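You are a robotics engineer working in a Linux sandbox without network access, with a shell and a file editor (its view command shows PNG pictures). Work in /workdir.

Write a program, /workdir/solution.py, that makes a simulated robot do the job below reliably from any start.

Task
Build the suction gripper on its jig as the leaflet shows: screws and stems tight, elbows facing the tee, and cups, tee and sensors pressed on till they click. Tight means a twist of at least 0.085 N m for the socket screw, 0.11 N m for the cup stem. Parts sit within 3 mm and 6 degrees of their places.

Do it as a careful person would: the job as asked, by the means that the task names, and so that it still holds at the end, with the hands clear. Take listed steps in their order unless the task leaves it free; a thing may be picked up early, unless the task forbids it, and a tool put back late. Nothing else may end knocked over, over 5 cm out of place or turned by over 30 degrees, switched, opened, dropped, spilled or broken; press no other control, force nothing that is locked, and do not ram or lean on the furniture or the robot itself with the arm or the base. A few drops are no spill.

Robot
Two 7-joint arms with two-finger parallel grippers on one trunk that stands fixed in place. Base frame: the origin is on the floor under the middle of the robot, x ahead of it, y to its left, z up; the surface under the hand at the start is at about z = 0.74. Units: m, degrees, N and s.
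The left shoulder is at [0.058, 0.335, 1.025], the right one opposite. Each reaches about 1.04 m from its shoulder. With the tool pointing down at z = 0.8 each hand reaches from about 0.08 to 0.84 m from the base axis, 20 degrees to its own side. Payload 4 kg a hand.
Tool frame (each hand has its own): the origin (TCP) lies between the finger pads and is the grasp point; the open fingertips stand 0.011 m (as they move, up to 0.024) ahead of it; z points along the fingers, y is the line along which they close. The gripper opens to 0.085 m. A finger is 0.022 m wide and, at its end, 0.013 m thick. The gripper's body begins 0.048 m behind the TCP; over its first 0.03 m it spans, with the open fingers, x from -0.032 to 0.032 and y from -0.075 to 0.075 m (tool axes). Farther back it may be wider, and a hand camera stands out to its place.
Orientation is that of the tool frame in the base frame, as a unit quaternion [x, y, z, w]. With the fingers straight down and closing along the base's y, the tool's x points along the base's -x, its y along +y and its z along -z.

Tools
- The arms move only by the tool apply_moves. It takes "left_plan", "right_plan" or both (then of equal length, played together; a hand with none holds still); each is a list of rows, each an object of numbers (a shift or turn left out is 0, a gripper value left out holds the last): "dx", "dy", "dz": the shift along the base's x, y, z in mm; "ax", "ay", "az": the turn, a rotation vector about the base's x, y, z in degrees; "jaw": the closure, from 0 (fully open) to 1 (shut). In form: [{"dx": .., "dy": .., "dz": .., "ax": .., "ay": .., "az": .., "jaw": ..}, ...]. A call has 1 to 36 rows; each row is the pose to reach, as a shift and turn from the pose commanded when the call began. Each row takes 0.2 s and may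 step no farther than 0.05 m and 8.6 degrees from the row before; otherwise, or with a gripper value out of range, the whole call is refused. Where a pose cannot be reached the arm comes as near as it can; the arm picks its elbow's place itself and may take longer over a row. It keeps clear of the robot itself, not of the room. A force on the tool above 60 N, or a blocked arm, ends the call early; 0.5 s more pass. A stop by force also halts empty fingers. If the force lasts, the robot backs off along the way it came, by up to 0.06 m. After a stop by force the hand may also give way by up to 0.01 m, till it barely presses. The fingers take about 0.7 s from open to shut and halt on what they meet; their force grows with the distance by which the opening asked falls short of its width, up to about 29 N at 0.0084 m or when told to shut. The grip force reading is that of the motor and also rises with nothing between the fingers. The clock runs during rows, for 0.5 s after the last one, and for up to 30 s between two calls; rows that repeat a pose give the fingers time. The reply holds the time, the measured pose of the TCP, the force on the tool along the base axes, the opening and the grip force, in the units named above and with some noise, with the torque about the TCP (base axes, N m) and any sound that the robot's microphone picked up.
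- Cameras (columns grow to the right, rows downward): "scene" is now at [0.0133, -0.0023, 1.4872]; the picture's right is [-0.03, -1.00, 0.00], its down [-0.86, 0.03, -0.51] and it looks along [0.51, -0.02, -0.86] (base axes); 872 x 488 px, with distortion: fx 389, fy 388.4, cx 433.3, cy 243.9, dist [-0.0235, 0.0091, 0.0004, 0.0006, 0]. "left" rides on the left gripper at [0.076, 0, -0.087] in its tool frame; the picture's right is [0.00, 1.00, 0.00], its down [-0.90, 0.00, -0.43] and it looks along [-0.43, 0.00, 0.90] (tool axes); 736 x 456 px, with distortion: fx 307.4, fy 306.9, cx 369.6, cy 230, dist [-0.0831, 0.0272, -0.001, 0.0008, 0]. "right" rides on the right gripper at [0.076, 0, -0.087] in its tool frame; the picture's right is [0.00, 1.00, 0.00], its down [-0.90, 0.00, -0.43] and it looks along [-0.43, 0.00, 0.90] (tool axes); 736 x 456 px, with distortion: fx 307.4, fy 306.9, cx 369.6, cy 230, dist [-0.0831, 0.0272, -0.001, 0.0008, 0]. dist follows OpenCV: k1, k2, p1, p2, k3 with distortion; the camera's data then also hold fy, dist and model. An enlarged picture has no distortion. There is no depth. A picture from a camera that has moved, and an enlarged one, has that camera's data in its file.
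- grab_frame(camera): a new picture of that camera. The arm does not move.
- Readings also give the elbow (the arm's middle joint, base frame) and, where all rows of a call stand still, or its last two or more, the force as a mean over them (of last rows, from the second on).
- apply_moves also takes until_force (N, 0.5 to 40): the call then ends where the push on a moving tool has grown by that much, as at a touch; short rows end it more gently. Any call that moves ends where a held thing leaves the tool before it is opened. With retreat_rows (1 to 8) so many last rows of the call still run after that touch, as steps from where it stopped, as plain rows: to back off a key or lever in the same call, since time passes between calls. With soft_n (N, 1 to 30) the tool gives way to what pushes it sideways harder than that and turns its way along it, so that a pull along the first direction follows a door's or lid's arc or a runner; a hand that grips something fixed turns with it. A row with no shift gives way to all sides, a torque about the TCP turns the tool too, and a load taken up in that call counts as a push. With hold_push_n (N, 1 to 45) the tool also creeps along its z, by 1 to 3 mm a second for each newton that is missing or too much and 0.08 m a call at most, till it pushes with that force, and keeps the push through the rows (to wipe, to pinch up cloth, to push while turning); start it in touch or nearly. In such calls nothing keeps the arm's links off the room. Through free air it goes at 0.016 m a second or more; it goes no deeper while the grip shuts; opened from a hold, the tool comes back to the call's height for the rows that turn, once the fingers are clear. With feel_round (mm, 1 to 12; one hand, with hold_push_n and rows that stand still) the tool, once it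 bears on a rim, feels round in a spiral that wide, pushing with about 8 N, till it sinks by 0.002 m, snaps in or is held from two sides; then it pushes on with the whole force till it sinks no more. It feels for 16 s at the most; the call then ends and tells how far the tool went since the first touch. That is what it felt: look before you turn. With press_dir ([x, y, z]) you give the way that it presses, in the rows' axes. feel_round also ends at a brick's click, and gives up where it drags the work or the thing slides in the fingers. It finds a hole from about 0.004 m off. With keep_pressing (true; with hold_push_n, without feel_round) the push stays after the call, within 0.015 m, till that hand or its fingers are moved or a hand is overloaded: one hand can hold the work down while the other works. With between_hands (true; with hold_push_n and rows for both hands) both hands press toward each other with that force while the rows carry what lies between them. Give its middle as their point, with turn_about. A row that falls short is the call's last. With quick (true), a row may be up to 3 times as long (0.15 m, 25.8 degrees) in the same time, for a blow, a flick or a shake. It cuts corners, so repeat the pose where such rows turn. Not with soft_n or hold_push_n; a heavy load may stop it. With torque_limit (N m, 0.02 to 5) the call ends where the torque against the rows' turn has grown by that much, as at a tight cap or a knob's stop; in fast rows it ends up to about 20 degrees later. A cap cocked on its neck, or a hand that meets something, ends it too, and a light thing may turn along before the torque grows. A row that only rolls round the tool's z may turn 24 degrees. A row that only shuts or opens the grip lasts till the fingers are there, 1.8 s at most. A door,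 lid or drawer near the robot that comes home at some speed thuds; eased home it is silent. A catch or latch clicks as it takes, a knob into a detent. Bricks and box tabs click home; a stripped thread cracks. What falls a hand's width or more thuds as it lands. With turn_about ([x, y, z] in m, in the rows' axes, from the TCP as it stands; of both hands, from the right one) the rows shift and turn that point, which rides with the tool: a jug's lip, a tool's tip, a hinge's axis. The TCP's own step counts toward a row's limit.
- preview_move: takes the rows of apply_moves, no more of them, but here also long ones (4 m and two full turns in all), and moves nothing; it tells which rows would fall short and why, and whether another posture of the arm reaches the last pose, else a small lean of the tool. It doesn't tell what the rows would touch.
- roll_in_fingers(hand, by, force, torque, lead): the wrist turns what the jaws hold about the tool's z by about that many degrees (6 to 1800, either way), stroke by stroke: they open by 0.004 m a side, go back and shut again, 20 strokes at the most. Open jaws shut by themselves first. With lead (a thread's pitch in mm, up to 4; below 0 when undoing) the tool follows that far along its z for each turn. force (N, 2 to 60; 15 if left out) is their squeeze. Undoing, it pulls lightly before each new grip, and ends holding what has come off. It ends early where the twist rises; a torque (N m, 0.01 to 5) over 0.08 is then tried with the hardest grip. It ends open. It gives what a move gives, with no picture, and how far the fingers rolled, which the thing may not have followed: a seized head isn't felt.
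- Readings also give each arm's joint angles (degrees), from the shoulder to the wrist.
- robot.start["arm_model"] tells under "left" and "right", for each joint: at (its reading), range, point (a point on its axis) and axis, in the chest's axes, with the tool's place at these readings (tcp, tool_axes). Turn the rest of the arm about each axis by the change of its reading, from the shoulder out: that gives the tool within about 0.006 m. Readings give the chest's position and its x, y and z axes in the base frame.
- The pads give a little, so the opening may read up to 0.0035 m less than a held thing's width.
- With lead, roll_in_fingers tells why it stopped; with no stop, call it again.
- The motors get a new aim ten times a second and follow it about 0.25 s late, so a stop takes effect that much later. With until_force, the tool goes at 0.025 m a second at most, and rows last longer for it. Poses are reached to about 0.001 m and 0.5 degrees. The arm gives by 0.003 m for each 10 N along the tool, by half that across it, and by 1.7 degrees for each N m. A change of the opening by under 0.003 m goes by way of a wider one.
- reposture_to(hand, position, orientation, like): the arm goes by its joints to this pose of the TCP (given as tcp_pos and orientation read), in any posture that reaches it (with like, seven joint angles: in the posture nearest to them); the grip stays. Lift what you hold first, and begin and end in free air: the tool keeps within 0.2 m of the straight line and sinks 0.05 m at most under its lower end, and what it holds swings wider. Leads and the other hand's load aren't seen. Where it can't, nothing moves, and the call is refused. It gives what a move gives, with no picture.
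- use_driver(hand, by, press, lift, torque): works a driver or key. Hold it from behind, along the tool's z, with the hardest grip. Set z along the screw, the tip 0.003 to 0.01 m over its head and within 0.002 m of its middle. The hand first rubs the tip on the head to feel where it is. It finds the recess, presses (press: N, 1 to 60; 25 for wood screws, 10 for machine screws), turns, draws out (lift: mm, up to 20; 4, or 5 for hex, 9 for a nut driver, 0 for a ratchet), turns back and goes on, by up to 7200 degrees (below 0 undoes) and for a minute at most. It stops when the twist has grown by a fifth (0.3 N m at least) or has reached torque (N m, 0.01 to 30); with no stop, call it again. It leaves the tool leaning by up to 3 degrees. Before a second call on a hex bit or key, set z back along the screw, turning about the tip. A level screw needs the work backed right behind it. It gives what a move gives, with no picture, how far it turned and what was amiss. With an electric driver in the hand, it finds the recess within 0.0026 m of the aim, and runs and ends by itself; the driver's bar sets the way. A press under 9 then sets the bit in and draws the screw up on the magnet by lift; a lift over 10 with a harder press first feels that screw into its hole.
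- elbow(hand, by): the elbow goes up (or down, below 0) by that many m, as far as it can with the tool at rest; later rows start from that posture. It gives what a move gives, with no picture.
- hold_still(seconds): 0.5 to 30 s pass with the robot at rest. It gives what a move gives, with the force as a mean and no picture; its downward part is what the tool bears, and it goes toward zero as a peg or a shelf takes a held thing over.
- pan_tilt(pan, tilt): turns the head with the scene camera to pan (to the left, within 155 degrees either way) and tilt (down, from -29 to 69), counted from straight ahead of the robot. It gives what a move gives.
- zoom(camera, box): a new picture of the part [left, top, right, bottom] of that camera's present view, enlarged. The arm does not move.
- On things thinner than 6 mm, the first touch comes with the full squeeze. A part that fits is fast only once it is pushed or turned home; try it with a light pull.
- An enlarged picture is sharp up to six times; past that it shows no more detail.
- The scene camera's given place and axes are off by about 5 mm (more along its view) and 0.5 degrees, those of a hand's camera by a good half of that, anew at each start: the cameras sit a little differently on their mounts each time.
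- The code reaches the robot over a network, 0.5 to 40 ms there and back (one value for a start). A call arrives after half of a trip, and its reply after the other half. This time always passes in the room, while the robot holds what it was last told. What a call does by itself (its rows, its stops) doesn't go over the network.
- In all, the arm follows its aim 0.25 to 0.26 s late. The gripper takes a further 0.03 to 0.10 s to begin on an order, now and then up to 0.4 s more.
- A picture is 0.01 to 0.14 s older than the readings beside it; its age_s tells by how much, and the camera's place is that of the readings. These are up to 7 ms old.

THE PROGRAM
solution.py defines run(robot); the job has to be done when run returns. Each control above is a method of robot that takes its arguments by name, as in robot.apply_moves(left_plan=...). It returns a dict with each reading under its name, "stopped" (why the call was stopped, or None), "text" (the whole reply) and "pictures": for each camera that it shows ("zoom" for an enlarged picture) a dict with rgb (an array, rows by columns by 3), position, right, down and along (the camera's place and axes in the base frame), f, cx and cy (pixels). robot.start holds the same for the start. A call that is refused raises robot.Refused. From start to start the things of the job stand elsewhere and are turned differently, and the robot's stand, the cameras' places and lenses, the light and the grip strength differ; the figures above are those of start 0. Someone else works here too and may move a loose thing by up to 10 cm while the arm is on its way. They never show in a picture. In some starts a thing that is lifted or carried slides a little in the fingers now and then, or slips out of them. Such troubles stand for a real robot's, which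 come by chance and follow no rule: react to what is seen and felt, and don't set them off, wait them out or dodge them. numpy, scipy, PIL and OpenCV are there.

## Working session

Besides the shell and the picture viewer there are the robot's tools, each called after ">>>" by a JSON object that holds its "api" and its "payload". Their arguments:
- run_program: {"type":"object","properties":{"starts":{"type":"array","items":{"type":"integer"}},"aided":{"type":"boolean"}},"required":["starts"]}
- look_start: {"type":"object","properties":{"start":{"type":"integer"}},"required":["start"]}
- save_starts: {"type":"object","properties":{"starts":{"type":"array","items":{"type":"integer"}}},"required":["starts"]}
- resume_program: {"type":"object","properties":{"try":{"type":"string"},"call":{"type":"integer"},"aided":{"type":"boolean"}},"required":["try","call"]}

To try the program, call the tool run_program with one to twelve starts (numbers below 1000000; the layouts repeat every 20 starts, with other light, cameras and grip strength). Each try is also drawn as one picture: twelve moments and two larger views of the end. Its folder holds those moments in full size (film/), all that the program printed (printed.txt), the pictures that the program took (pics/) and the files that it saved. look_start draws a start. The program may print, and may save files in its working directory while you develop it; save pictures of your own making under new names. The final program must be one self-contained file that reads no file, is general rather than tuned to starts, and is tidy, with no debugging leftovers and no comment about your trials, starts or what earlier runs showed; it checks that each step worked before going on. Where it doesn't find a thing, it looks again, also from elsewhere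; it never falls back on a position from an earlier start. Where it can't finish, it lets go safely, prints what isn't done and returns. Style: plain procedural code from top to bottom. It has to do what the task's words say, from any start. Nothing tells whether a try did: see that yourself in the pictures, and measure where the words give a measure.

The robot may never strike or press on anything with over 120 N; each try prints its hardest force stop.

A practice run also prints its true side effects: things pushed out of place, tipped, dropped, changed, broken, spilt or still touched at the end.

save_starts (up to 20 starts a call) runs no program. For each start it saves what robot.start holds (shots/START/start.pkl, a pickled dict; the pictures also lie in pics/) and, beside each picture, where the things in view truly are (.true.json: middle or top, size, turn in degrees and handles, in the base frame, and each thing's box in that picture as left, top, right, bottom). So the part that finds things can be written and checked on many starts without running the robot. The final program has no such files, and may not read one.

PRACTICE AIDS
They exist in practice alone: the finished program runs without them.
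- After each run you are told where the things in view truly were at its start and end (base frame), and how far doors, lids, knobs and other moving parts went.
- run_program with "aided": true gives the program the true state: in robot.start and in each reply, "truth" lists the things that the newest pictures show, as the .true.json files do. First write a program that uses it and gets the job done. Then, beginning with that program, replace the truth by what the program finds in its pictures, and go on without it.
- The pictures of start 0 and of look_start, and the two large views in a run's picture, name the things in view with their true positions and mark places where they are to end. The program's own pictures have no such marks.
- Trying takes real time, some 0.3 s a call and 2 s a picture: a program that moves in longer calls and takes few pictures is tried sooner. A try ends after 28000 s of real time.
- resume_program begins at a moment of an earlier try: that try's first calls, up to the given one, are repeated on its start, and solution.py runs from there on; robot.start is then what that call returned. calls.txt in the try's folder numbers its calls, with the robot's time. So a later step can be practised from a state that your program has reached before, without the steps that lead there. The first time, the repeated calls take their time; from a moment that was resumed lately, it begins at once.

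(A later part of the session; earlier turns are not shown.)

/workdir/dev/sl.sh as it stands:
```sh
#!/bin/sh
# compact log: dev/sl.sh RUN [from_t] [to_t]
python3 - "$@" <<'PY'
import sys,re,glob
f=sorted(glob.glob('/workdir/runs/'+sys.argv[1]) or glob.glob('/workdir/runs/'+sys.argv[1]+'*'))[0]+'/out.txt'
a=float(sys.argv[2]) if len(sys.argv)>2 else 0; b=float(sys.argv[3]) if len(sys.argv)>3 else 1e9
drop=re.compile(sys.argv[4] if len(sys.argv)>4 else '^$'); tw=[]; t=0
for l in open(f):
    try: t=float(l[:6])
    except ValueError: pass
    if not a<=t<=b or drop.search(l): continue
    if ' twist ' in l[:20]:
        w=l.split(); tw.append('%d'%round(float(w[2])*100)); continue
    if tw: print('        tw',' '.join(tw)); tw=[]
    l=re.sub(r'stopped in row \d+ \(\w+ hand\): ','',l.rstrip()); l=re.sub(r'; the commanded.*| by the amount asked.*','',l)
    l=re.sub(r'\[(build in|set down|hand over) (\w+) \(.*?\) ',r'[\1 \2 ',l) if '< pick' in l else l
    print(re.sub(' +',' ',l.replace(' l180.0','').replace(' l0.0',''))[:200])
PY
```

```bash
cd /workdir && cat src/e_survey.py src/f_grips.py
```

```text
# ---------------------------------------------------------------- finding the things

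def overview():
    """Enlarged pictures of the whole work area from the head, with both arms out of the way."""
    for hand in HANDS:
        park(hand)
    return [photo("scene", point, 330) for point in STATE["views"]]


def work_area(step):
    ticks = np.meshgrid(np.arange(-215, 300, step), np.arange(-440, 480, step), [0.0])
    return np.array(ticks).reshape(3, -1).T + STATE["views"][1]


def size_of(kind):
    return norm(np.ptp(SHAPES[kind]["corners"], axis=0))


def search_step(kind):
    return 4.0 if size_of(kind) > 75 else 2.5


def centred(kind, frame):
    """The part's shape about its middle, and the pose of that middle."""
    centre = pose(*middle(SHAPES[kind]))
    return placed(SHAPES[kind], inv(centre)), frame @ centre


def fitted_part(pictures, kind, frame, slack, screen, reach=2.0):
    shape, guess = centred(kind, frame)
    seen, share = fitted(pictures, shape, guess, slack, screen, reach)
    return seen @ inv(guess) @ frame, share


def pixels_from(marks):
    return cv2.distanceTransform((~marks).astype(np.uint8), cv2.DIST_L2, 3)


def near_marks(picture, marks, places, reach):
    """Tells for each place whether the picture has a marked pixel within reach of it."""
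    columns, rows = np.clip(project(picture, places + (0, 0, 5)), 0, np.array(marks.shape[::-1]) - 1).astype(int).T
    return pixels_from(marks)[rows, columns] < reach * pixels_per_mm(picture, places.mean(0))


def changes(picture, before):
    now, then = (cv2.GaussianBlur(tones(item), (0, 0), 1.0) for item in (picture, before))
    change = norm(now * np.median(then / now, axis=(0, 1)) - then, axis=2)
    return change > max(0.8, 4 * np.median(change))


def unexplained(picture, point):
    """The picture with its edge field blanked along the edges of the things that are known."""
    marks = np.zeros(picture["rgb"].shape[:2], bool)
    for body in BODIES.values():
        pixels = project(picture, outline(body, np.eye(4), picture["camera"][:3, 3], most=1200)[:, :3])
        marks[tuple(pixels[within(picture, pixels, 0)].astype(int).T[::-1])] = True
    far = pixels_from(marks) > 2.2 * pixels_per_mm(picture, point)
    return dict(picture, field=edge_field(picture) * far[..., None])


def peaks(picture, kind, guesses, shifts, step, count):
    """The best few fits of the part among these guesses and shifts, each with its merit."""
    shape, screen = SHAPES[kind], hiding(picture, shifts.mean(0), radius=400)
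    scores, choices = searched(unexplained(picture, shifts.mean(0)), shape, guesses, shifts, step, screen)
    for _ in range(count):
        best = scores.argmax()
        frame = nudged(guesses[choices[best]], shifts[best])
        shown = in_sight(carried(frame, shape["corners"]), picture["camera"][:3, 3], screen["planes"])
        if scores[best] > 0.15 and shown.mean() > 0.4:
            near = hiding(picture, frame[:3, 3])
            frame, share = fitted_part([picture], kind, frame, (6, 6, 0, 0, 0, 8), near, 1.5 * step)
            yield scores[best] * share, frame
        scores[(norm(shifts - shifts[best], axis=1) < 8 * step) & (abs(shifts[:, 2] - shifts[best, 2]) < 3)] = 0


def sightings(kind, pictures, points, step, least, fallen=True, before=None):
    """Up to three poses of such a part near these points with at least that merit, the likeliest first."""
    guesses = ways_to_rest(kind, np.degrees(2.6 * step / size_of(kind)), fallen)
    places = free_places(kind, points, fallen)
    colours = [colour for colour in SHAPES[kind]["skin"][:, 6] if colour != PLAIN]
    nearest = np.argmin([norm(project(picture, places) / picture["rgb"].shape[1::-1] - 0.5, axis=1)
                         for picture in pictures], axis=0)
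    found = []
    for i, picture in enumerate(pictures):
        shifts = places[(nearest == i) & within(picture, project(picture, places))]
        if len(shifts) and colours:
            marks = colour_map(picture, colours[0]) > 0.3
            shifts = shifts[near_marks(picture, marks, shifts, 45 if kind in PINS else 12)]
        if len(shifts) and before:
            shifts = shifts[near_marks(picture, changes(picture, before[i]), shifts, 6)]
        if len(shifts):
            found += [item for item in peaks(picture, kind, guesses, shifts, step, 10) if item[0] > least]
    return sorted(found, key=lambda item: -item[0])[:3]


def find_fixture(name, picture, centre, yaws, radius, step):
    guesses = [pose(*centre[:2], TABLE, yaw) for yaw in yaws]
    frame, _ = best_match(picture, SHAPES[name], guesses, grid(radius, step), step)
    frame, share = fitted([picture], SHAPES[name], frame, (2 * step, 2 * step, 0, 0, 0, 4), reach=step)
    put(name, frame)
    return share > 0.3


def measure_fixture(name, hand):
    """Looks at the jig or the tray from close by."""
    frame = THINGS[name]
    travel(hand, downward(*frame[:2, 3] + (15, 0), TRAVEL - 30, 0), WIDE)
    picture = photo(hand, frame[:3, 3], 300)
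    screen = hiding(picture, frame[:3, 3], [name])
    frame, _ = best_match(picture, SHAPES[name], [nudged(frame, turn=(0, 0, a)) for a in (-2, 0, 2)], grid(30, 2), 2, screen)
    frame, share = fitted([picture], SHAPES[name], frame, (3, 3, 0, 0, 0, 2), screen)
    put(name, frame)
    return share > 0.4


def find_loose_parts(pictures):
    for name in ("bar", "block", "cup 1", "cup 2", "elbow 1", "elbow 2", "spacer 1", "spacer 2"):
        step = search_step(kind_of(name))
        for _, frame in sightings(kind_of(name), pictures, work_area(step), step, 0.2, fallen=False)[:1]:
            put(name, frame)
            if name == "bar":
                put("rest", at_height(frame, TABLE))


def survey():
    """Sets up the cameras and finds all things. Tells whether the jig and the tray were found."""
    for hand in HANDS:
        park(hand)
        set_opening(hand, WIDE)
        calibrate(hand)
    MOUNTS["scene"] = np.eye(4)
    wide, near = photo("scene"), photo("scene", (450, 0, TABLE), 620)
    if not find_fixture("jig", near, (450, 0), range(60, 121, 5), 260, 6):
        return False
    if not find_fixture("tray", near, THINGS["jig"][:2, 3] + (40, 230), range(-44, 45, 4), 150, 6):
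        return False
    STATE["views"] = [THINGS["jig"][:3, 3] + (55, y, 0) for y in (-270, 0, 270)]
    pictures = overview()
    rough = THINGS["jig"][:3, 3] + THINGS["tray"][:3, 3]
    if not (measure_fixture("tray", "left") and measure_fixture("jig", "left")):
        return False

    centre = pose(*(THINGS["jig"][:3, 3] + THINGS["tray"][:3, 3]) / 2)
    known = placed(joined(BODIES["jig"], BODIES["tray"]), inv(centre))
    seen, _ = fitted([near, *pictures], known, pose(*rough / 2), (10, 10, 8, 0.5, 0.5, 0.7), reach=6)
    MOUNTS["scene"] = centre @ inv(seen)
    for picture in (wide, *pictures):
        picture["camera"] = MOUNTS["scene"] @ picture["camera"]
    STATE["overview"] = pictures

    note_assembly(THINGS["jig"])
    find_fixture("leaflet", wide, THINGS["jig"][:2, 3] + (270, 0), range(-30, 31, 3), 220, 8)
    put("neighbour", pose(*THINGS["jig"][:3, 3]))
    for name, slot in TRAY_SLOTS.items():
        put(name, THINGS["tray"] @ pose(*slot))
    find_loose_parts(pictures)
    return True


def matched(picture, kind, frame, radius, turns, screen):
    """Finds the part within that radius and those turns of a pose. Gives its pose, and how well it fits from 0 to 2."""
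    shape, guess = centred(kind, frame)
    guesses = [nudged(guess, turn=(0, 0, angle)) for angle in turns]
    seen, score = best_match(picture, shape, guesses, grid(radius, 1), 1, screen)
    seen, share = fitted([picture], shape, seen, (2, 2, 0, 0, 0, 8), screen, 1.5)
    return seen @ inv(guess) @ frame, score + min(share, 2 * score)


def look(hand, name):
    """Measures a part from close by, near where it was thought to be. Tells whether it is there."""
    kind, centre = kind_of(name), BODIES[name]["centre"]
    picture = photo(hand, centre, min(size_of(kind) + 50, 190))
    span = 0 if kind in ROUND and lean(THINGS[name]) < 10 else 30 if kind == "stem" else 12
    turns = np.linspace(-span, span, 1 + 2 * int(span * size_of(kind) / 250))
    frame, fit = matched(picture, kind, THINGS[name], 14, turns, hiding(picture, centre, [name]))
    if fit > 0.75:
        put(name, frame)
    return fit > 0.75


def viewpoints(point):
    """Pairs of a hand and a pose from which its camera sees the place, from one side after another."""
    hand = "left" if point[1] > THINGS["jig"][1, 3] - 60 else "right"
    for yaw in (0, 90, 180, 45, 135, -90, -135):
        goal = downward(*point[:2], TRAVEL - 25, yaw * SIDE[hand]) @ pose(x=55)
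        eye = carried(goal, MOUNTS[hand][:3, 3])
        if (posture(hand, goal) is not None and clearance(gripper(WIDE), goal) > 10
                and in_sight(np.array([point]), eye, others(point, 150)["planes"])[0]):
            yield hand, goal


def examine(name, point, radius=20):
    """Looks at a place from two sides, and notes the part's pose if it lies there."""
    kind, pictures = kind_of(name), []
    for hand, goal in itertools.islice(viewpoints(point), 2):
        travel(hand, goal, WIDE)
        pictures.append(photo(hand, point, size_of(kind) + 2 * radius + 20))
    step, screen, found = search_step(kind) / 2, others(point, 150), []
    for picture in pictures:
        for _, guess in sightings(kind, [picture], point + grid(radius, step), step, 0.12):
            free, _ = fitted_part(pictures, kind, guess, (4, 4, 2, 8, 8, 10), screen, 3 * step)
            for frame, handicap in ((guess, 0), (free, 0.2)):
                fit = np.mean([matched(view, kind, frame, 3, [0], screen)[1] for view in pictures])
                if fit > 0.85 and clearance(SHAPES[kind], frame, ["tray"]) > -1.5:
                    found.append((fit - handicap, frame))
    if found:
        put(name, max(found, key=lambda item: item[0])[1])
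    return bool(found)


def sightings_from_hand(kind, point, least):
    for hand, goal in itertools.islice(viewpoints(point), 1):
        travel(hand, goal, WIDE)
        step = search_step(kind)
        yield from sightings(kind, [photo(hand, point, 280)], point + grid(140, step), step, least)


def leads(kind, last):
    """Sightings of a part that has gone: near where it was last, from the head, and then from the hands all over."""
    yield from sightings_from_hand(kind, last, 0.28)
    pictures, step = overview(), search_step(kind)
    for before, least in ((STATE["overview"], 0.1), (None, 0.2)):
        yield from sightings(kind, pictures, work_area(step), step, least, before=before)
    for point in (last + (45, 0, 0), last - (45, 0, 0)):
        yield from sightings_from_hand(kind, point, 0.12)
    for point in sorted(work_area(150) + (60, 60, 20), key=lambda point: norm(point - last)):
        yield from sightings_from_hand(kind, point, 0.2)


def search(name, last):
    """Looks for a part that is not where it was. Tells whether it was found."""
    kind, tried = kind_of(name), []
    for _, frame in leads(kind, last):
        point = carried(frame, middle(SHAPES[kind]))
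        if all(norm(point - other) > 10 for other in tried):
            if examine(name, point):
                return True
            tried.append(point)
    return False


# ---------------------------------------------------------------- choosing a grip

# use: what is to be done with the part once it is lifted; spare: how much wider the fingers are on their way to it.
Grip = collections.namedtuple("Grip", "use hand pose width spare")
AMPLE = 4.5


def room(shape, frame, without=()):
    """How much room the shape has at this pose, leaving aside a surface just under it."""
    if clearance(shape, frame, without, 1.0) < 0.3:
        return 0.0
    return clearance(shape, nudged(frame, (0, 0, 4)), without, AMPLE)


def roomiest(options, measure):
    """From pairs of a cost and an option: the cheapest option with ample room, or else the roomiest, or None."""
    best, most = None, 0.5
    for _, option in sorted(options, key=lambda pair: pair[0]):
        space = measure(option)
        if space > most + 0.3:
            best, most = option, space
        if most > AMPLE - 0.4:
            break
    return best


def wrist_cost(hand, name, angles):
    """Favours the middle of the wrist's range, or for a threaded part the end from which it has a long turn."""
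    return 0.3 * abs(SIDE[hand] * angles[6] - (-120 if kind_of(name) in THREADS else 20))


def placing(hand, name, held, width):
    """The best way for the part to sit in this hand at its seat, as its turn about its own axis; None without one."""
    kind, options = kind_of(name), []
    seat = seat_of(name, THREADS[kind].length if kind in THREADS else 0)
    for turn in range(0, 360, PARTS[kind].period):
        goal = seat @ pose(yaw=turn) @ inv(held)
        angles = posture(hand, goal, 20)
        if angles is not None:
            crosswise = 0 if kind in THREADS else 40 * abs(goal[:3, 1] @ seat[:3, 0])
            options.append((wrist_cost(hand, name, angles) + crosswise, turn))
    return roomiest(options, lambda turn: room(gripper(round(width) + 8), seat @ pose(yaw=turn) @ inv(held), [name]))


def hold_at(name, ends):
    """For fingertips at this pose: the tool's pose and the part's width between the pads; None if they get no hold."""
    x, y, z = carried(inv(ends), BODIES[name]["edges"][:, :3]).T
    touched, firm = y[(abs(x) < 11) & (z < 0)], y[(abs(x) < 9.5) & (z < -1.2)]
    if len(firm) and np.ptp(touched) - np.ptp(firm) < 0.25 and 5 < np.ptp(touched) < 68:
        return ends @ pose(0, (touched.max() + touched.min()) / 2, -tip(np.ptp(touched))), np.ptp(touched)
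    return None


def holds_from_top(name):
    """The holds with which the part can be built in, each with its cost."""
    part = PARTS[kind_of(name)]
    for closing in range(0, 360, part.closings):
        for aside in (0,) if kind_of(name) in THREADS else (0, -5, 5):
            ends = THINGS[name] @ pose(z=part.grip, yaw=closing, pitch=180) @ pose(x=aside)
            yield 15 * abs(aside), hold_at(name, ends)


def holds_from_above(name, point, directions, tilts, asides):
    """Holds round a point of the part that reach as deep as its support allows, each with its cost."""
    floor = BODIES[name]["corners"][:, 2].min() + 1.0
    for across in directions:
        if abs(across[2]) < 0.6:
            ahead = unit(across * across[2] - (0, 0, 1))
            level = np.vstack([np.c_[np.cross(across, ahead), across, ahead, point], (0, 0, 0, 1)])
            for tilt, aside in itertools.product(tilts, asides):
                ends = level @ pose(pitch=tilt) @ pose(x=aside)
                bite = min((ends[2, 3] - 11 * abs(ends[2, 0]) - 18 * abs(ends[2, 1]) - floor) / -ends[2, 2], 7.0)
                hold = hold_at(name, ends @ pose(z=bite)) or hold_at(name, ends @ pose(z=bite - 2))
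                yield 0.4 * abs(tilt) + 3 * abs(aside) + 100 * abs(across[2]) + 4 * (7 - bite), hold


def closing_directions(name):
    step = min(PARTS[kind_of(name)].closings, 90)
    return [(THINGS[name] @ pose(yaw=closing))[:3, 1] for closing in range(0, 360, step)]


def holds_for_hand_over(name):
    """Holds across the foot of a lying pin, which leave its top free for the other hand."""
    point = carried(THINGS[name], (0, 0, PARTS[kind_of(name)].grip - 15))
    return holds_from_above(name, point, closing_directions(name), (0,), (0,))


def tilt_to_set_down(kind, held):
    """The tool's tilt that lays a pin flat, or brings another part nearest to upright; and the angle still wanting."""
    tilts = np.arange(-50, 51, 5)
    wanting = np.array([abs(lean(pose(pitch=180 + tilt) @ held) - 90 * (kind in PINS)) for tilt in tilts])
    best = np.argmin(np.maximum(wanting, 5) + 0.05 * abs(tilts))
    return tilts[best], wanting[best]


def holds_to_set_down(name):
    kind, axis = kind_of(name), THINGS[name][:3, 2]
    asides = (0, -4, 4, -8, 8) + ((-45, 45) if kind == "bar" else ())
    directions = closing_directions(name)[::2 if PARTS[kind].closings < 90 else 1] + [axis, -axis]
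    for cost, hold in holds_from_above(name, BODIES[name]["centre"], directions, range(-60, 61, 15), asides):
        if hold:
            yield cost + 2 * max(tilt_to_set_down(kind, inv(hold[0]) @ THINGS[name])[1], 15), hold


def room_for(name, grip):
    """How much room the hand has for this grip, on its way there and, if it builds the part in, at the seat."""
    hand_open, space = gripper(round(grip.width + grip.spare)), AMPLE
    way = [grip.pose @ pose(z=-back) for back in (0, 35, 70)]
    for frame in (*way, nudged(way[-1], (0, 0, 50))):
        space = min(space, room(hand_open, frame, [name]))
        if not space:
            return 0.0
    if grip.use == "build in" and placing(grip.hand, name, inv(grip.pose) @ THINGS[name], grip.width) is None:
        return 0.0
    if posture(grip.hand, aloft(grip.hand, way[-1])) is None:
        return 0.0
    return min(space, room(gripper(round(grip.width)), grip.pose, [name]))


def choose_grip(name):
    """The best grip on the part as it lies, or None."""
    kind, tilt = kind_of(name), lean(THINGS[name])
    uses = [("build in", holds_from_top)] * int(tilt < 40)
    uses += [("hand over", holds_for_hand_over)] * int(kind in PINS and abs(tilt - 90) < 13)
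    for use, holds in (*uses, ("set down", holds_to_set_down)):
        options = []
        for (cost, hold), hand in itertools.product(holds(name), HANDS):
            angles = posture(hand, hold[0], 15) if hold else None
            if angles is not None:
                cost += wrist_cost(hand, name if use == "build in" else "bar", angles)
                cost += 0.5 * max(SIDE[hand] * (THINGS["jig"][1, 3] - 40 - hold[0][1, 3]), 0)
                options += [(cost + extra, Grip(use, hand, *hold, spare)) for spare, extra in ((14, 0), (7, 60))]
        grip = roomiest(options, lambda grip: room_for(name, grip))
        if grip:
            return grip
    return None
```

```bash
cd /workdir && cat src/g_handling.py src/z_run.py
```

```text
# ---------------------------------------------------------------- picking up and carrying

# The part in the fingers: its name, the hand, its pose in the tool's frame and its width between the pads.
LOAD = {}


def holding():
    hand = LOAD["hand"]
    return opening(hand) > max(LOAD["width"] - 4, 2.5) and reading(hand, "gripper_force") > 8


def load_pose():
    return tool(LOAD["hand"]) @ LOAD["pose"]


def load_shape():
    return joined(gripper(round(LOAD["width"])), placed(SHAPES[kind_of(LOAD["name"])], LOAD["pose"]))


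def load_screen(picture):
    """What hides the scene from the camera of the hand that holds the part."""
    return placed(joined(fingers(picture["opening"]), placed(SHAPES[kind_of(LOAD["name"])], LOAD["pose"])), picture["tool"])


def close_on(hand, width):
    """Shuts the fingers, and tells whether they met something of that width."""
    return max(width - 4, 2.5) < set_opening(hand, 0) < width + 3


def withdraw(hand, width, back=None):
    """Opens the fingers and draws the tool back along its own axis."""
    set_opening(hand, min(width, WIDE))
    glide(hand, AIMS[hand][0] @ pose(z=-(back or (70 if lean(tool(hand)) < 170 else 35))))


def pick(name, grip):
    """Looks at the part and grips it. Tells whether it is between the fingers."""
    hand, before = grip.hand, THINGS[name]
    far, near = grip.pose @ pose(z=-70), grip.pose @ pose(z=-35)
    if not travel(hand, far, grip.width + grip.spare):
        return False
    glide(hand, near)
    if not look(hand, name):
        forget(name)
        glide(hand, far)
        return False
    goal = THINGS[name] @ inv(before) @ grip.pose
    if norm(goal[:3, 3] - grip.pose[:3, 3]) > 6 or norm(turn_between(grip.pose, goal)) > 10:
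        glide(hand, far)
        return False
    glide(hand, goal @ pose(z=-30))
    glide(hand, goal, step=5, until_force=6)
    if not (arrived(hand, goal) and close_on(hand, grip.width)):
        forget(name)
        withdraw(hand, grip.width + grip.spare)
        return False
    held = inv(goal) @ THINGS[name]
    held = nudged(held, ((inv(tool(hand)) @ THINGS[name])[:3, 3] - held[:3, 3]) * (1, 0, 1))
    LOAD.update(name=name, hand=hand, pose=held, prior=held, width=grip.width)
    forget(name)
    return True


def lift(hand):
    """Takes the gripped part gently off its support."""
    start = AIMS[hand][0]
    way = (0, 0, 14) if lean(start) > 170 else 60 * unit(np.array([0, 0, 0.2]) - start[:3, 2])
    glide(hand, nudged(start, way), step=4, until_force=15)


def clear_height(shape, frame):
    """The lowest height, from the pose's own upward, at which the shape passes over all things."""
    z = frame[2, 3] + max(TABLE + 24 - carried(frame, shape["corners"])[:, 2].min(), 0)
    while z < TRAVEL + 40:
        space = clearance(shape, at_height(frame, z), enough=8)
        if space >= 8:
            break
        z += max(8 - space, 5)
    return z


def carry(goal):
    """Takes the held part to a pose of the tool, over the things on the way. Tells whether it got there."""
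    hand, shape = LOAD["hand"], load_shape()
    for _ in range(3):
        angles = posture(hand, goal)
        if angles is None or not holding():
            return False
        start = AIMS[hand][0]
        spin = SIDE[hand] * (reading(hand, "joint angles") - angles)[[4, 6]].sum()
        way = [start] + route(start, goal, 20, spin)
        heights = [clear_height(shape, at_height(frame, min(start[2, 3], goal[2, 3]))) for frame in way]
        heights = ndimage.maximum_filter1d(heights, 3, mode="nearest")
        heights = [max(heights - 25 * abs(np.arange(len(way)) - i)) for i in range(len(way))]
        way = [at_height(frame, z) for frame, z in zip(way, heights)]
        way[-1] = at_height(goal, max(heights[-1], goal[2, 3]))
        follow(hand, route(start, way[0], 20) + way[:-1] + route(way[-2], way[-1]) + route(way[-1], goal, 20))
        if arrived(hand, goal):
            return holding()
    return False


def measure_load(picture, touched):
    """Finds from its hand's picture how the part sits in the fingers, where it may slide, or swing at a touch."""
    pads = pose(z=tip(LOAD["width"]) - 5)
    shape = placed(SHAPES[kind_of(LOAD["name"])], inv(pads) @ LOAD["prior"])
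    view, screen = dict(picture, camera=MOUNTS[LOAD["hand"]]), fingers(picture["opening"])
    to_load, least = inv(pads) @ LOAD["prior"], 0.0
    for asides, swings in (((-0.8, 0, 0.8), [0]), (np.arange(-3.2, 3.3, 0.8), range(-24, 25, 3))):
        shifts = np.array([(x, 0, z) for x in asides for z in np.arange(-4.8, 16, 0.8)])
        guesses = [nudged(pads, turn=(0, angle, 0)) for angle in swings]
        scores, choices = searched(view, shape, guesses, shifts, 0.8, screen)
        best = np.argmax(scores - 0.025 * abs(shifts[:, 0]) - 0.025 * np.minimum(abs(shifts[:, 2]), 2.5))
        guess = nudged(guesses[choices[best]], shifts[best])
        prior = guess if least or abs(shifts[best, 2]) > 2.5 else pads
        seen, share = fitted([view], shape, guess, (0.9, 0.25, 0.45, 0.5, 1.2, 3), screen, 1.5, prior)
        if share >= least:
            LOAD.update(pose=seen @ to_load, prior=prior @ to_load)
        if share > 0.55 or not touched:
            return
        least = share + 0.2


def set_down():
    """Puts the held part on a free place of the mat, upright if it can, or flat if it is a pin."""
    name, hand, shape = LOAD["name"], LOAD["hand"], load_shape()
    kind, options = kind_of(name), []
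    tilt, _ = tilt_to_set_down(kind, LOAD["pose"])
    reach = size_of(kind) / 2 + 35
    for x, y, turn in itertools.product(range(-50, 131, 45), range(-300, 301, 50), (0, 45, -45, 90, -90, 180)):
        goal = downward(*THINGS["jig"][:2, 3] + (x, y), 0, tool_yaw(tool(hand)) + turn) @ pose(pitch=tilt)
        goal = nudged(goal, (0, 0, TABLE + 1 - carried(goal, shape["corners"])[:, 2].min()))
        options.append((norm(goal[:3, 3] - tool(hand)[:3, 3]) + abs(turn), goal))
    spot = turned((reach, 1), (reach, 30), step=4)
    goal = roomiest(options, lambda goal: posture(hand, goal, 20) is not None
                    and room(spot, pose(*(goal @ LOAD["pose"])[:2, 3], TABLE)) > 4
                    and min(room(shape, goal), room(shape, goal @ pose(z=-70))))
    if goal is not None and carry(nudged(goal, (0, 0, 10))):
        glide(hand, nudged(goal, (0, 0, -1.5)), step=1.5, until_force=3)
    point = carried(load_pose(), middle(SHAPES[kind]))
    withdraw(hand, LOAD["width"] + 16)
    return examine(name, np.array([*point[:2], TABLE + 8]), 30)


def meeting(name):
    """Poses at which the pin can pass to the other hand: the giver's, and the taker's in the pin's frame."""
    giver, part, options = LOAD["hand"], PARTS[kind_of(name)], []
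    shape = load_shape()
    for x, y, z in itertools.product((40, 100, -10), (-190, -240, -140), range(90, 200, 20)):
        pin = pose(*THINGS["jig"][:3, 3] + (x, y, z), roll=45 * SIDE[giver])
        give = min((pin @ pose(yaw=spin) @ inv(LOAD["pose"]) for spin in range(0, 360, 5)), key=lambda frame: frame[2, 2])
        for closing in range(0, 360, max(part.closings, 90)):
            options.append((z + 0.1 * abs(x - 40) + 0.1 * abs(y + 190), (give, closing)))

    def taking(closing):
        across = carried(inv(LOAD["pose"]), [(0, 0, 0), (0, 1, 0)])
        closing += 0 if name == "tee" else heading(across[1] - across[0])
        return pose(z=part.grip, yaw=closing, pitch=180) @ pose(z=-tip(top_width(name)))

    def space(option):
        give, take = option[0], option[0] @ LOAD["pose"] @ taking(option[1])
        if posture(giver, give, 15) is None or posture(OTHER[giver], take, 15) is None:
            return 0.0
        return min(clearance(shape, give), clearance(gripper(30), take), clearance(gripper(30), take @ pose(z=-60))) - 7.5

    best = roomiest(options, space)
    return best and (best[0], taking(best[1]))


def top_width(name):
    edges = SHAPES[kind_of(name)]["edges"]
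    return np.ptp(edges[edges[:, 2] > PARTS[kind_of(name)].grip, 1])


def hand_over():
    """Passes a pin that is held across its foot to the other hand, which takes it by its top."""
    name, giver, taker = LOAD["name"], LOAD["hand"], OTHER[LOAD["hand"]]
    plan, width = meeting(name), top_width(name)
    if not plan or not carry(plan[0]):
        return False
    goal = load_pose() @ plan[1]
    swing(taker, aloft(taker, goal @ pose(z=-120)))
    glide(taker, goal @ pose(z=-120), goal @ pose(z=-35), width=width + 14)
    if holding():
        glide(taker, goal, step=4, until_force=6)
    if not (holding() and arrived(taker, goal) and close_on(taker, width)):
        withdraw(taker, width + 14, 120)
        park(taker)
        return False
    withdraw(giver, LOAD["width"] + 12, 120)
    park(giver)
    LOAD.update(hand=taker, pose=inv(plan[1]), prior=inv(plan[1]), width=width)
    return True


# ---------------------------------------------------------------- the last touches

def pinch(place, width):
    """Shuts the fingers lightly across a thing, which swings it into line. The place is that of the fingertips."""
    goals = [(hand, place @ pose(yaw=yaw, pitch=180) @ pose(z=-tip(width))) for hand in HANDS for yaw in (0, 180)]
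    for hand, goal in sorted(goals, key=lambda pair: -SIDE[pair[0]] * place[1, 3]):
        if posture(hand, goal) is not None and travel(hand, goal @ pose(z=-60), width + 18):
            glide(hand, goal, step=5, until_force=6)
            if arrived(hand, goal):
                set_opening(hand, width - 3)
            withdraw(hand, width + 18, 60)
            return


def askew(name):
    """By how much a part is turned from its place, or for the bar from the jig; None if it is not seen there."""
    for hand, goal in itertools.islice(viewpoints(seat_of(name, 45)[:3, 3]), 4):
        travel(hand, goal, WIDE)
        frame = seen_on_assembly(view_of(hand, name), name)
        if is_home(name, frame):
            wanted = THINGS["jig"] if name == "bar" else seat_of(name)
            return wrapped(heading(frame[:3, 0]) - heading(wanted[:3, 0]), PARTS[kind_of(name)].period)
    return None


def line_up(name, allowed):
    """Turns the bar square to the jig, which leaves it some play, or an elbow to face the tee."""
    turn = askew(name)
    for _ in range(4):
        if turn is None or abs(turn) < allowed:
            break
        if name == "bar":
            pinch(THINGS["jig"] @ pose(84, 0, PARTS["bar"].seat + 2), 44)
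        else:
            pinch(seat_of(name) @ pose(26, 0, 4), 12)
        turn = askew(name)
    if turn is None or abs(turn) > 1.7 * allowed:
        FLAWS.append(f"{name} could not be shown to be in line")


def build():
    if survey() and all(build_in(name) for name in STEPS):
        for name, allowed in (("bar", 0.8), ("elbow 1", 3), ("elbow 2", 3)):
            line_up(name, allowed)


def run(robot):
    STATE["robot"] = robot
    act("hold_still", seconds=0.5)
    for hand in HANDS:
        note_aim(hand)
    try:
        build()
    except robot.Refused as refusal:
        FLAWS.append(f"a move was refused ({refusal})")
    if LOAD and holding():
        set_down()
    for hand in HANDS:
        park(hand)
    undone = FLAWS + [f"{name} is not built in" for name in STEPS if name not in BUILT]
    print("Not done: " + "; ".join(undone) if undone else "The gripper is built.")
```

```bash
cd /workdir && cat src/h_building.py
```

```text
# ---------------------------------------------------------------- building in

def landmarks(point):
    """The assembly as a shape with only those edges near the point that have no play: no fittings, no hexagons."""
    edges = np.vstack([BODIES[name]["edges"] for name in BUILT if kind_of(name) in ("block", "dowel", "bar", "stem")])
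    x, y, z = (edges[:, :3] - (*point[:2], TABLE + PARTS["stem"].seat)).T
    return dict(joined(*(BODIES[name] for name in BUILT)), skin=NOTHING["skin"],
                edges=edges[(np.hypot(x, y) < 75) & (abs(z - 14.5) > 6.5)])


def sight_assembly(picture, name, screen):
    """Finds in a hand's picture what the part goes on. Notes the assembly's pose, and tells whether it was seen."""
    base, on_jig = STATE["assembly"], name in ("block", "bar")
    shape = BODIES["jig"] if on_jig else landmarks(seat_of(name)[:3, 3])
    screen = joined(screen, *(BODIES[other] for other in (BUILT if on_jig else ["jig"])))
    shape, turns = placed(shape, inv(base)), [0] if on_jig else np.arange(-4.5, 4.6, 0.5)
    guess, _ = best_match(picture, shape, [nudged(base, turn=(0, 0, a)) for a in turns], grid(3, 0.75), 1, screen)
    seen, share = fitted([picture], shape, guess, (1.6, 1.6, 0.5, 0.1, 0.1, 3), screen, 1.5, base)
    if share > 0.35:
        note_assembly(seen @ pose(yaw=-turn_between(base, seen)[2]) if on_jig else seen)
    return share > 0.35


def view_of(hand, name):
    """A picture of the part's place on the assembly."""
    part = PARTS[kind_of(name)]
    return photo(hand, seat_of(name, part.entry - part.seat)[:3, 3], 210 if name in ("block", "bar") else 130)


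def push_down(depth, force):
    hand = LOAD["hand"]
    glide(hand, nudged(AIMS[hand][0], (0, 0, -depth)), step=1.2, until_force=force)


def is_fast(hand):
    """Tries the held part with a light pull."""
    start = AIMS[hand][0]
    for _ in range(7):
        play(hand, [row((0, 0, 0.9))] * 3)
        if reading(hand, "mean force")[2] < -1.8:
            glide(hand, start)
            return True
    return False


def press_till_click(hand):
    most = 0.7 * float(reading(hand, "gripper_force"))
    for force in np.linspace(8, most, 5):
        if STATE["clicked"] or not holding():
            break
        play(hand, [row()] * 5, hold_push_n=force)
    return STATE["clicked"] or (holding() and is_fast(hand))


def about(hand, point):
    return ((point - AIMS[hand][0][:3, 3]) / 1000).tolist()


def start_thread(hand):
    """Gives the held part its first turn under a light push, and tells whether the thread has caught."""
    start = AIMS[hand][0]
    angle = np.clip((160 - SIDE[hand] * reading(hand, "joint angles")[6]) / 0.9, 60, 295)
    play(hand, [row(turn=(0, 0, -angle * part)) for part in np.linspace(0, 1, 37)[1:]],
         hold_push_n=4, turn_about=about(hand, load_pose()[:3, 3]))
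    if holding() and is_fast(hand):
        return True
    follow(hand, route(AIMS[hand][0], nudged(start, (0, 0, 14)), spin=-turn_between(start, AIMS[hand][0])[2] % 360))
    return False


def tool_over(name, turn, height):
    """The tool's pose with the held part that high over its entry.

    The end of the bar dips when a sensor is pressed into it, so a sensor leans outward by as much.
    """
    part = PARTS[kind_of(name)]
    dip = 1.8 * np.sign(STEPS[name][0]) * (kind_of(name) == "sensor")
    return seat_of(name, part.entry - part.seat + height) @ pose(pitch=dip) @ pose(yaw=turn) @ inv(LOAD["pose"])


def insert():
    """Brings the held part to its seat and puts it in: home, clicked, or with its thread caught."""
    name, hand = LOAD["name"], LOAD["hand"]
    kind = kind_of(name)
    part = PARTS[kind]
    depth = part.entry - part.seat
    turn = placing(hand, name, LOAD["pose"], LOAD["width"])
    if turn is None or not carry(tool_over(name, turn, 9)):
        return False
    STATE["clicked"] = False
    for attempt in range(7):
        if not holding():
            return False
        picture = view_of(hand, name)
        measure_load(picture, attempt > 0)
        sight_assembly(picture, name, load_screen(picture))
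        if lean(LOAD["pose"]) < 150:
            return False
        entry = seat_of(name, depth)
        glide(hand, tool_over(name, turn, 3))
        push_down(depth + 5, 4 if kind == "cup" else 5)
        sunk = entry[2, 3] - load_pose()[2, 3]
        if sunk < -1.5:
            for key in ("pose", "prior"):
                LOAD[key] = nudged(LOAD[key], (0, 0, -sunk))
        elif sunk < part.inside and attempt >= 2 and holding():
            play(hand, [row()] * 3, hold_push_n=6 if kind == "cup" else 9, feel_round=3)
        elif 3 < sunk < depth - 1.5 and kind not in THREADS and holding():
            push_down(depth + 2 - sunk, 8)
        if STATE["clicked"] or not holding():
            return STATE["clicked"]
        if entry[2, 3] - load_pose()[2, 3] >= part.inside:
            if start_thread(hand) if kind in THREADS else press_till_click(hand) if kind in CLICKING else True:
                return True
        start = AIMS[hand][0]
        glide(hand, nudged(start, (0, 0, entry[2, 3] + 9 - load_pose()[2, 3])), step=4)
        glide(hand, tool_over(name, turn, 9))
    return False


def rolling(angle):
    """Rows that roll a tool that points down, counter-clockwise as seen from above."""
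    count = int(abs(angle) / 24) + 1
    return [row(turn=(0, 0, angle * part)) for part in np.arange(1, count + 1) / count]


def run_down(hand, name):
    """Turns a part down its thread in long strokes, with a grip so light that it slips at the end.

    At a screw the fingertips keep just over the dowels, and so lose its head shortly before it is home.
    """
    kind, width = kind_of(name), top_width(name)
    height = TABLE + (94.2 if kind == "screw" else PARTS[kind].entry + PARTS[kind].grip - 3)
    set_opening(hand, width + 8)
    glide(hand, downward(*seat_of(name)[:2, 3], height + tip(width), tool_yaw(tool(hand))))
    for _ in range(THREADS[kind].strokes):
        back = rolling(np.clip(SIDE[hand] * reading(hand, "joint angles")[6] + 150, 10, 320))
        play(hand, back + [dict(back[-1], jaw=jaw(width - 6))])
        stroke = rolling(-300)
        if opening(hand) < width - 3 or play(hand, stroke + [dict(stroke[-1], jaw=jaw(width + 8))])["stopped"]:
            break
    set_opening(hand, width + 8)
    glide(hand, nudged(AIMS[hand][0], (0, 0, 4)))
    play(hand, rolling(SIDE[hand] * reading(hand, "joint angles")[6]))


def twist(hand, axis):
    """The twist in N m with which the gripped part resists being tightened."""
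    lever = np.array(about(hand, axis))
    return (reading(hand, "ft_torque") - np.cross(lever, reading(hand, "wrist_force")))[2]


def surely_over(twists, least):
    """Tells whether the last few noisy readings show a twist over the least one."""
    return any(np.mean(twists[-count:]) > least + 0.065 / np.sqrt(count) for count in range(1, len(twists) + 1))


def tighten(hand, name):
    """Tightens a screw by its head or a stem by its hexagon, and tells whether the twist was reached.

    The screw is held off the middle of the pads and turned in short strokes, as the dowels stand beside it.
    """
    kind, seat = kind_of(name), seat_of(name)
    width, spare, height, aside, sweep, pace = (9, 7, 14.8, 7, 52, 5) if kind == "screw" else (18, 10, 14.5, 0, 100, 3)
    facing = wrapped(heading(seat[:3, 0]) - tool_yaw(tool(hand)), 180) + tool_yaw(tool(hand))
    level = downward(*seat[:2, 3], seat[2, 3] + height + tip(width), facing)
    level = level @ pose(x=aside * np.sign(level[:3, 0] @ (seat[:3, 3] - STATE["assembly"][:3, 3])))
    centre = pose(*seat[:3, 3])
    set_opening(hand, width + spare)
    glide(hand, at_height(centre @ pose(yaw=sweep / 2) @ inv(centre) @ level, tool(hand)[2, 3]))
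    for stroke in range(40):
        left = sweep - 7 * (stroke % 3)
        glide(hand, centre @ pose(yaw=left - sweep / 2) @ inv(centre) @ level, step=6)
        if not close_on(hand, width):
            break
        reply = play(hand, [row(turn=(0, 0, -angle)) for angle in np.linspace(0, left, left // pace + 1)[1:]],
                     turn_about=about(hand, seat[:3, 3]), torque_limit=THREADS[kind].tight)
        twists = []
        while reply["stopped"] and turn_between(level, tool(hand))[2] > -sweep / 2 and len(twists) < 50:
            play(hand, [row(turn=(0, 0, -2.5))], turn_about=about(hand, seat[:3, 3]))
            twists.append(twist(hand, seat[:3, 3]))
            if surely_over(twists, THREADS[kind].tight + 0.012):
                return True
        set_opening(hand, width + spare)
    return False


def seen_on_assembly(picture, name):
    """The part's pose at or over its seat, as a hand's picture shows it; None if it does not."""
    kind = kind_of(name)
    own = placed(fingers(picture["opening"]), picture["tool"])
    if not sight_assembly(picture, name, joined(own, placed(SHAPES[kind], seat_of(name)))):
        return None
    seat = seat_of(name)
    screen = hiding(picture, seat[:3, 3], [name])
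    lifts = np.outer(np.arange(-1, PARTS[kind].entry - PARTS[kind].seat + 2), (0, 0, 1))
    span = 0 if kind in ROUND else 30 if kind in ("stem", "elbow") else 6
    turns = np.linspace(-span, span, 1 + 2 * int(span * size_of(kind) / 200))
    frame, score = best_match(picture, SHAPES[kind], [nudged(seat, turn=(0, 0, a)) for a in turns], lifts, 1, screen)
    leeway = 2 if name in ("block", "bar") else 0.4
    frame, share = fitted([picture], SHAPES[kind], frame, (leeway, leeway, 1, 0.5, 0.5, 4), screen, 1.5 + leeway)
    return frame if score + min(share, 2 * score) > 0.68 else None


def is_home(name, frame):
    return frame is not None and frame[2, 3] < seat_of(name)[2, 3] + 2.5


def inspect(hand, name, views):
    """The part's pose at or over its seat, or None. Looks from so many other sides too till it is seen home."""
    frame = seen_on_assembly(view_of(hand, name), name)
    top = seat_of(name, SHAPES[kind_of(name)]["corners"][:, 2].max() + 2)[:3, 3]
    for hand, goal in itertools.islice(viewpoints(top), views):
        if is_home(name, frame):
            break
        travel(hand, goal, WIDE)
        seen = seen_on_assembly(view_of(hand, name), name)
        frame = frame if seen is None else seen
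    return frame


def let_go():
    withdraw(LOAD["hand"], 28 if kind_of(LOAD["name"]) == "stem" else LOAD["width"] + 9)


def screw_home(hand, name):
    """Turns in a part whose thread has caught, and tells whether it stays in its seat."""
    run_down(hand, name)
    for _ in range(2):
        if tighten(hand, name):
            return True
        let_go()
        if seen_on_assembly(view_of(hand, name), name) is None:
            return False
    FLAWS.append(f"{name} could not be shown to be tight")
    return True


def fetch_and_insert(name, grip):
    """Does with a gripped part what the grip was chosen for. Tells whether it went into its seat."""
    in_seat = grip.use == "build in" and norm((load_pose() - seat_of(name))[:2, 3]) < 3
    if in_seat and kind_of(name) in FASTENED and is_fast(grip.hand):
        return True
    lift(grip.hand)
    return (grip.use == "build in" or (grip.use == "hand over" and hand_over())) and insert()


def build_in(name):
    """Fetches a part from wherever it is and builds it in. Tells whether it sits in its place."""
    kind = kind_of(name)
    last = BODIES[name]["centre"] if name in THINGS else THINGS["jig"][:3, 3]
    for _ in range(16):
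        if name not in THINGS and not (search(name, last) or search(name, last)):
            return False
        last, grip = BODIES[name]["centre"], choose_grip(name)
        if grip is None:
            forget(name)
        if grip is None or not pick(name, grip):
            continue
        done = fetch_and_insert(name, grip)
        hand, last = LOAD["hand"], np.array([*load_pose()[:2, 3], TABLE + 20])
        if not done and holding():
            set_down()
        elif done or norm((last - seat_of(name)[:3, 3])[:2]) < 25:
            done = done and (kind not in THREADS or screw_home(hand, name))
            let_go()
            frame = seat_of(name) if done and kind in FASTENED else inspect(hand, name, 3 if done else 1)
            if done if kind in FASTENED else is_home(name, frame):
                BUILT.append(name)
                note_assembly(frame if name in ("block", "bar") else STATE["assembly"])
                return True
            if frame is not None:
                put(name, frame)
    return False
```

```bash
cd /workdir
dev/sl.sh 022_start7 120 330
```

```text
 123.5 < push_down 17 5 = None foot (446.5 -0.4 809.0 y-59.9 l0.2)
 123.5 < insert = True
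 125.4 fit sight_assembly [pic19] share 0.92
 125.4 < sight_assembly pic19 dowel 2 . = True
 125.4 fit match seen_on_assembly 0.40
 125.4 fit seen_on_assembly [pic19] share 0.70
 125.4 < seen_on_assembly pic19 dowel 2 = (445.9 -0.4 809.6 y91.3 l0.1) seat (446.0 -0.3 810.0 y91.3) TRUE [-0.0, 0.3, 0.0] y-150.0 t0
 125.4 < inspect left dowel 2 3 = (445.9 -0.4 809.6 y91.3 l0.1)
 125.4 < build_in = True
 125.4 > build_in #71 bar
 125.4 < choose_grip bar = [build in left (618.1 14.9 779.4 y-88.3) 43.60 14]
 131.6 fit matched pic20 (618.7 13.2 756.0 y91.8) 1.76
 131.6 < look left bar = True (618.7 13.2 756.0 y91.8) TRUE [0.3, 0.8, -0.0] y-88.0 t0
 136.3 < pick bar [build in left 43.60 14] = True
 137.6 > insert #80
 140.1 ! #81 left (507.4 2.4 868.4 y-88.5 l179.7) F [-1.3, -0.8, 0.5] op 0.00 the held thing left the tool one
 140.1 < carry (460.0 0.2 865.7 y-88.7) = False
 140.1 < insert = False
 140.1 > search #81 bar [507.4, 2.1, 760.0]
 143.6 sightings [pic21] 0.76 (577.2 10.0 747.5 y-88.1 l20.0) 0.38 (573.0 8.1 756.0 y91.9)
 143.6 > examine #85 bar [575.8, 10.0, 751.2]
 187.9 sightings [pic22] 0.81 (577.6 9.9 747.5 y-88.2 l20.0) 0.40 (578.1 -6.8 747.5 y-88.2 l20.0) 0.38 (577.1 26.7 747.5 y-88.2 l20.0)
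 187.9 fit matched pic22 (577.6 9.9 747.5 y-88.2 l20.0) 1.79
 187.9 fit matched pic23 (576.1 11.0 747.5 y-88.1 l20.0) 1.51
 187.9 fit matched pic22 (577.1 10.3 749.4 y-88.2 l22.9) 1.87
 187.9 fit matched pic23 (576.6 10.1 749.4 y-88.1 l22.9) 1.60
 187.9 fit matched pic22 (578.2 -7.5 747.5 y-88.2 l20.0) 1.25
 187.9 fit matched pic23 (576.7 -5.6 747.5 y-88.1 l20.0) 0.93
 187.9 fit matched pic22 (577.6 -7.4 749.8 y-88.1 l23.7) 1.09
 187.9 fit matched pic23 (577.3 -7.6 749.8 y-88.1 l23.7) 1.00
 187.9 fit matched pic22 (577.1 27.7 747.5 y-88.2 l20.0) 1.21
 187.9 fit matched pic23 (575.5 28.7 747.5 y-88.1 l20.0) 0.94
 187.9 fit matched pic22 (576.4 27.6 749.9 y-88.2 l23.7) 1.11
 187.9 fit matched pic23 (576.1 27.8 749.9 y-88.1 l23.7) 0.99
 187.9 sightings [pic23] 0.54 (576.1 11.0 747.5 y-88.1 l20.0) 0.23 (575.6 27.6 747.5 y-88.1 l20.0) 0.23 (576.7 -5.5 747.5 y-88.1 l20.0)
 187.9 fit matched pic22 (577.6 9.9 747.5 y-88.2 l20.0) 1.78
 187.9 fit matched pic23 (576.1 11.0 747.5 y-88.1 l20.0) 1.55
 187.9 fit matched pic22 (577.1 10.2 749.7 y-88.2 l23.5) 1.87
 187.9 fit matched pic23 (576.7 10.1 749.7 y-88.1 l23.5) 1.54
 187.9 fit matched pic22 (577.1 27.6 747.5 y-88.2 l20.0) 1.20
 187.9 fit matched pic23 (575.5 28.6 747.5 y-88.1 l20.0) 0.95
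 187.9 fit matched pic22 (576.4 28.6 749.9 y-88.1 l23.7) 1.09
 187.9 fit matched pic23 (576.1 28.7 749.9 y-88.1 l23.7) 0.98
 187.9 fit matched pic22 (578.2 -7.3 747.5 y-88.2 l20.0) 1.25
 187.9 fit matched pic23 (576.7 -7.4 747.5 y-88.1 l20.0) 0.91
 187.9 fit matched pic22 (577.5 -6.9 749.8 y-88.1 l23.7) 1.10
 187.9 fit matched pic23 (577.3 -8.0 749.8 y-88.1 l23.7) 1.00
 187.9 < examine = True (577.0 10.2 749.4 y-88.2 l22.9) TRUE [0.6, -0.1, -1.1] y-88.0 t24 28s
 187.9 < search = True 88s
 187.9 < choose_grip bar = None
 187.9 > search #93 bar [575.4, 10.1, 753.1]
 223.1 sightings [pic24] 0.89 (577.2 10.5 747.5 y-88.2 l20.0) 0.39 (571.0 10.6 763.5 y-88.2 l20.0) 0.36 (578.4 -26.6 747.5 y-88.2 l20.0)
 223.1 > examine #97 bar [575.8, 10.5, 751.2]
 262.7 sightings [pic25] 0.79 (578.4 11.6 747.5 y-88.3 l20.0) 0.40 (579.0 -7.8 747.5 y-88.3 l20.0) 0.38 (577.9 28.3 747.5 y-88.3 l20.0)
 262.7 fit matched pic25 (578.4 11.6 747.5 y-88.3 l20.0) 1.87
 262.7 fit matched pic26 (577.4 11.0 747.5 y-88.2 l20.0) 1.63
 262.7 fit matched pic25 (578.1 11.3 748.8 y-88.2 l23.1) 1.77
 262.7 fit matched pic26 (577.9 10.4 748.8 y-88.1 l23.1) 1.59
 262.7 fit matched pic25 (578.9 -5.6 747.5 y-88.3 l20.0) 1.26
 262.7 fit matched pic26 (577.9 -6.8 747.5 y-88.1 l20.0) 1.04
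 262.7 fit matched pic25 (578.6 -6.8 748.8 y-88.1 l23.2) 1.08
 262.7 fit matched pic26 (578.5 -7.7 748.8 y-88.1 l23.2) 0.98
 262.7 fit matched pic25 (577.9 29.2 747.5 y-88.3 l20.0) 1.23
 262.7 fit matched pic26 (576.8 29.3 747.5 y-88.2 l20.0) 0.97
 262.7 fit matched pic25 (577.5 28.9 748.9 y-88.2 l23.2) 1.12
 262.7 fit matched pic26 (577.3 29.2 748.9 y-88.2 l23.2) 1.00
 262.7 sightings [pic26] 0.62 (577.4 11.1 747.5 y-88.1 l20.0) 0.24 (576.8 27.8 747.5 y-88.2 l20.0) 0.18 (575.4 9.4 756.0 y91.9)
 262.7 fit matched pic25 (578.4 11.6 747.5 y-88.3 l20.0) 1.86
 262.7 fit matched pic26 (577.4 11.2 747.5 y-88.1 l20.0) 1.59
 262.7 fit matched pic25 (578.1 11.3 748.8 y-88.2 l23.1) 1.77
 262.7 fit matched pic26 (577.9 10.4 748.8 y-88.1 l23.1) 1.59
 262.7 fit matched pic25 (577.8 29.9 747.5 y-88.3 l20.0) 1.22
 262.7 fit matched pic26 (576.8 28.7 747.5 y-88.2 l20.0) 0.97
 262.7 fit matched pic25 (577.5 28.8 748.9 y-88.2 l23.2) 1.13
 262.7 fit matched pic26 (577.3 29.0 748.9 y-88.2 l23.2) 1.00
 262.7 fit matched pic25 (573.5 10.3 756.0 y91.7) 1.06
 262.7 fit matched pic26 (573.4 8.8 756.0 y92.1) 1.17
 262.7 fit matched pic25 (573.5 10.6 756.1 y92.0 l0.7) 1.06
 262.7 fit matched pic26 (574.1 9.8 756.1 y92.8 l0.7) 0.95
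 262.7 < examine = True (575.4 9.4 756.0 y91.9) TRUE [0.6, 0.6, -8.0] y-88.0 t24 29s
 262.7 < search = True 99s
 262.7 < choose_grip bar = [build in left (575.4 9.4 779.4 y-88.1) 43.60 14]
 296.2 fit matched pic27 (574.2 6.5 756.0 y91.9) 0.98
 296.2 < look left bar = True (574.2 6.5 756.0 y91.9) TRUE [1.8, 3.5, -8.0] y-88.0 t24
 303.2 < pick bar [build in left 43.60 14] = False
 303.2 > search #115 bar [575.4, 9.4, 760.0]
 310.7 sightings [pic28] 0.37 (567.8 9.9 747.5 y-89.7 l20.0) 0.29 (561.4 10.7 763.5 y-88.7 l20.0)
 310.7 > examine #119 bar [566.5, 9.9, 751.2]
```

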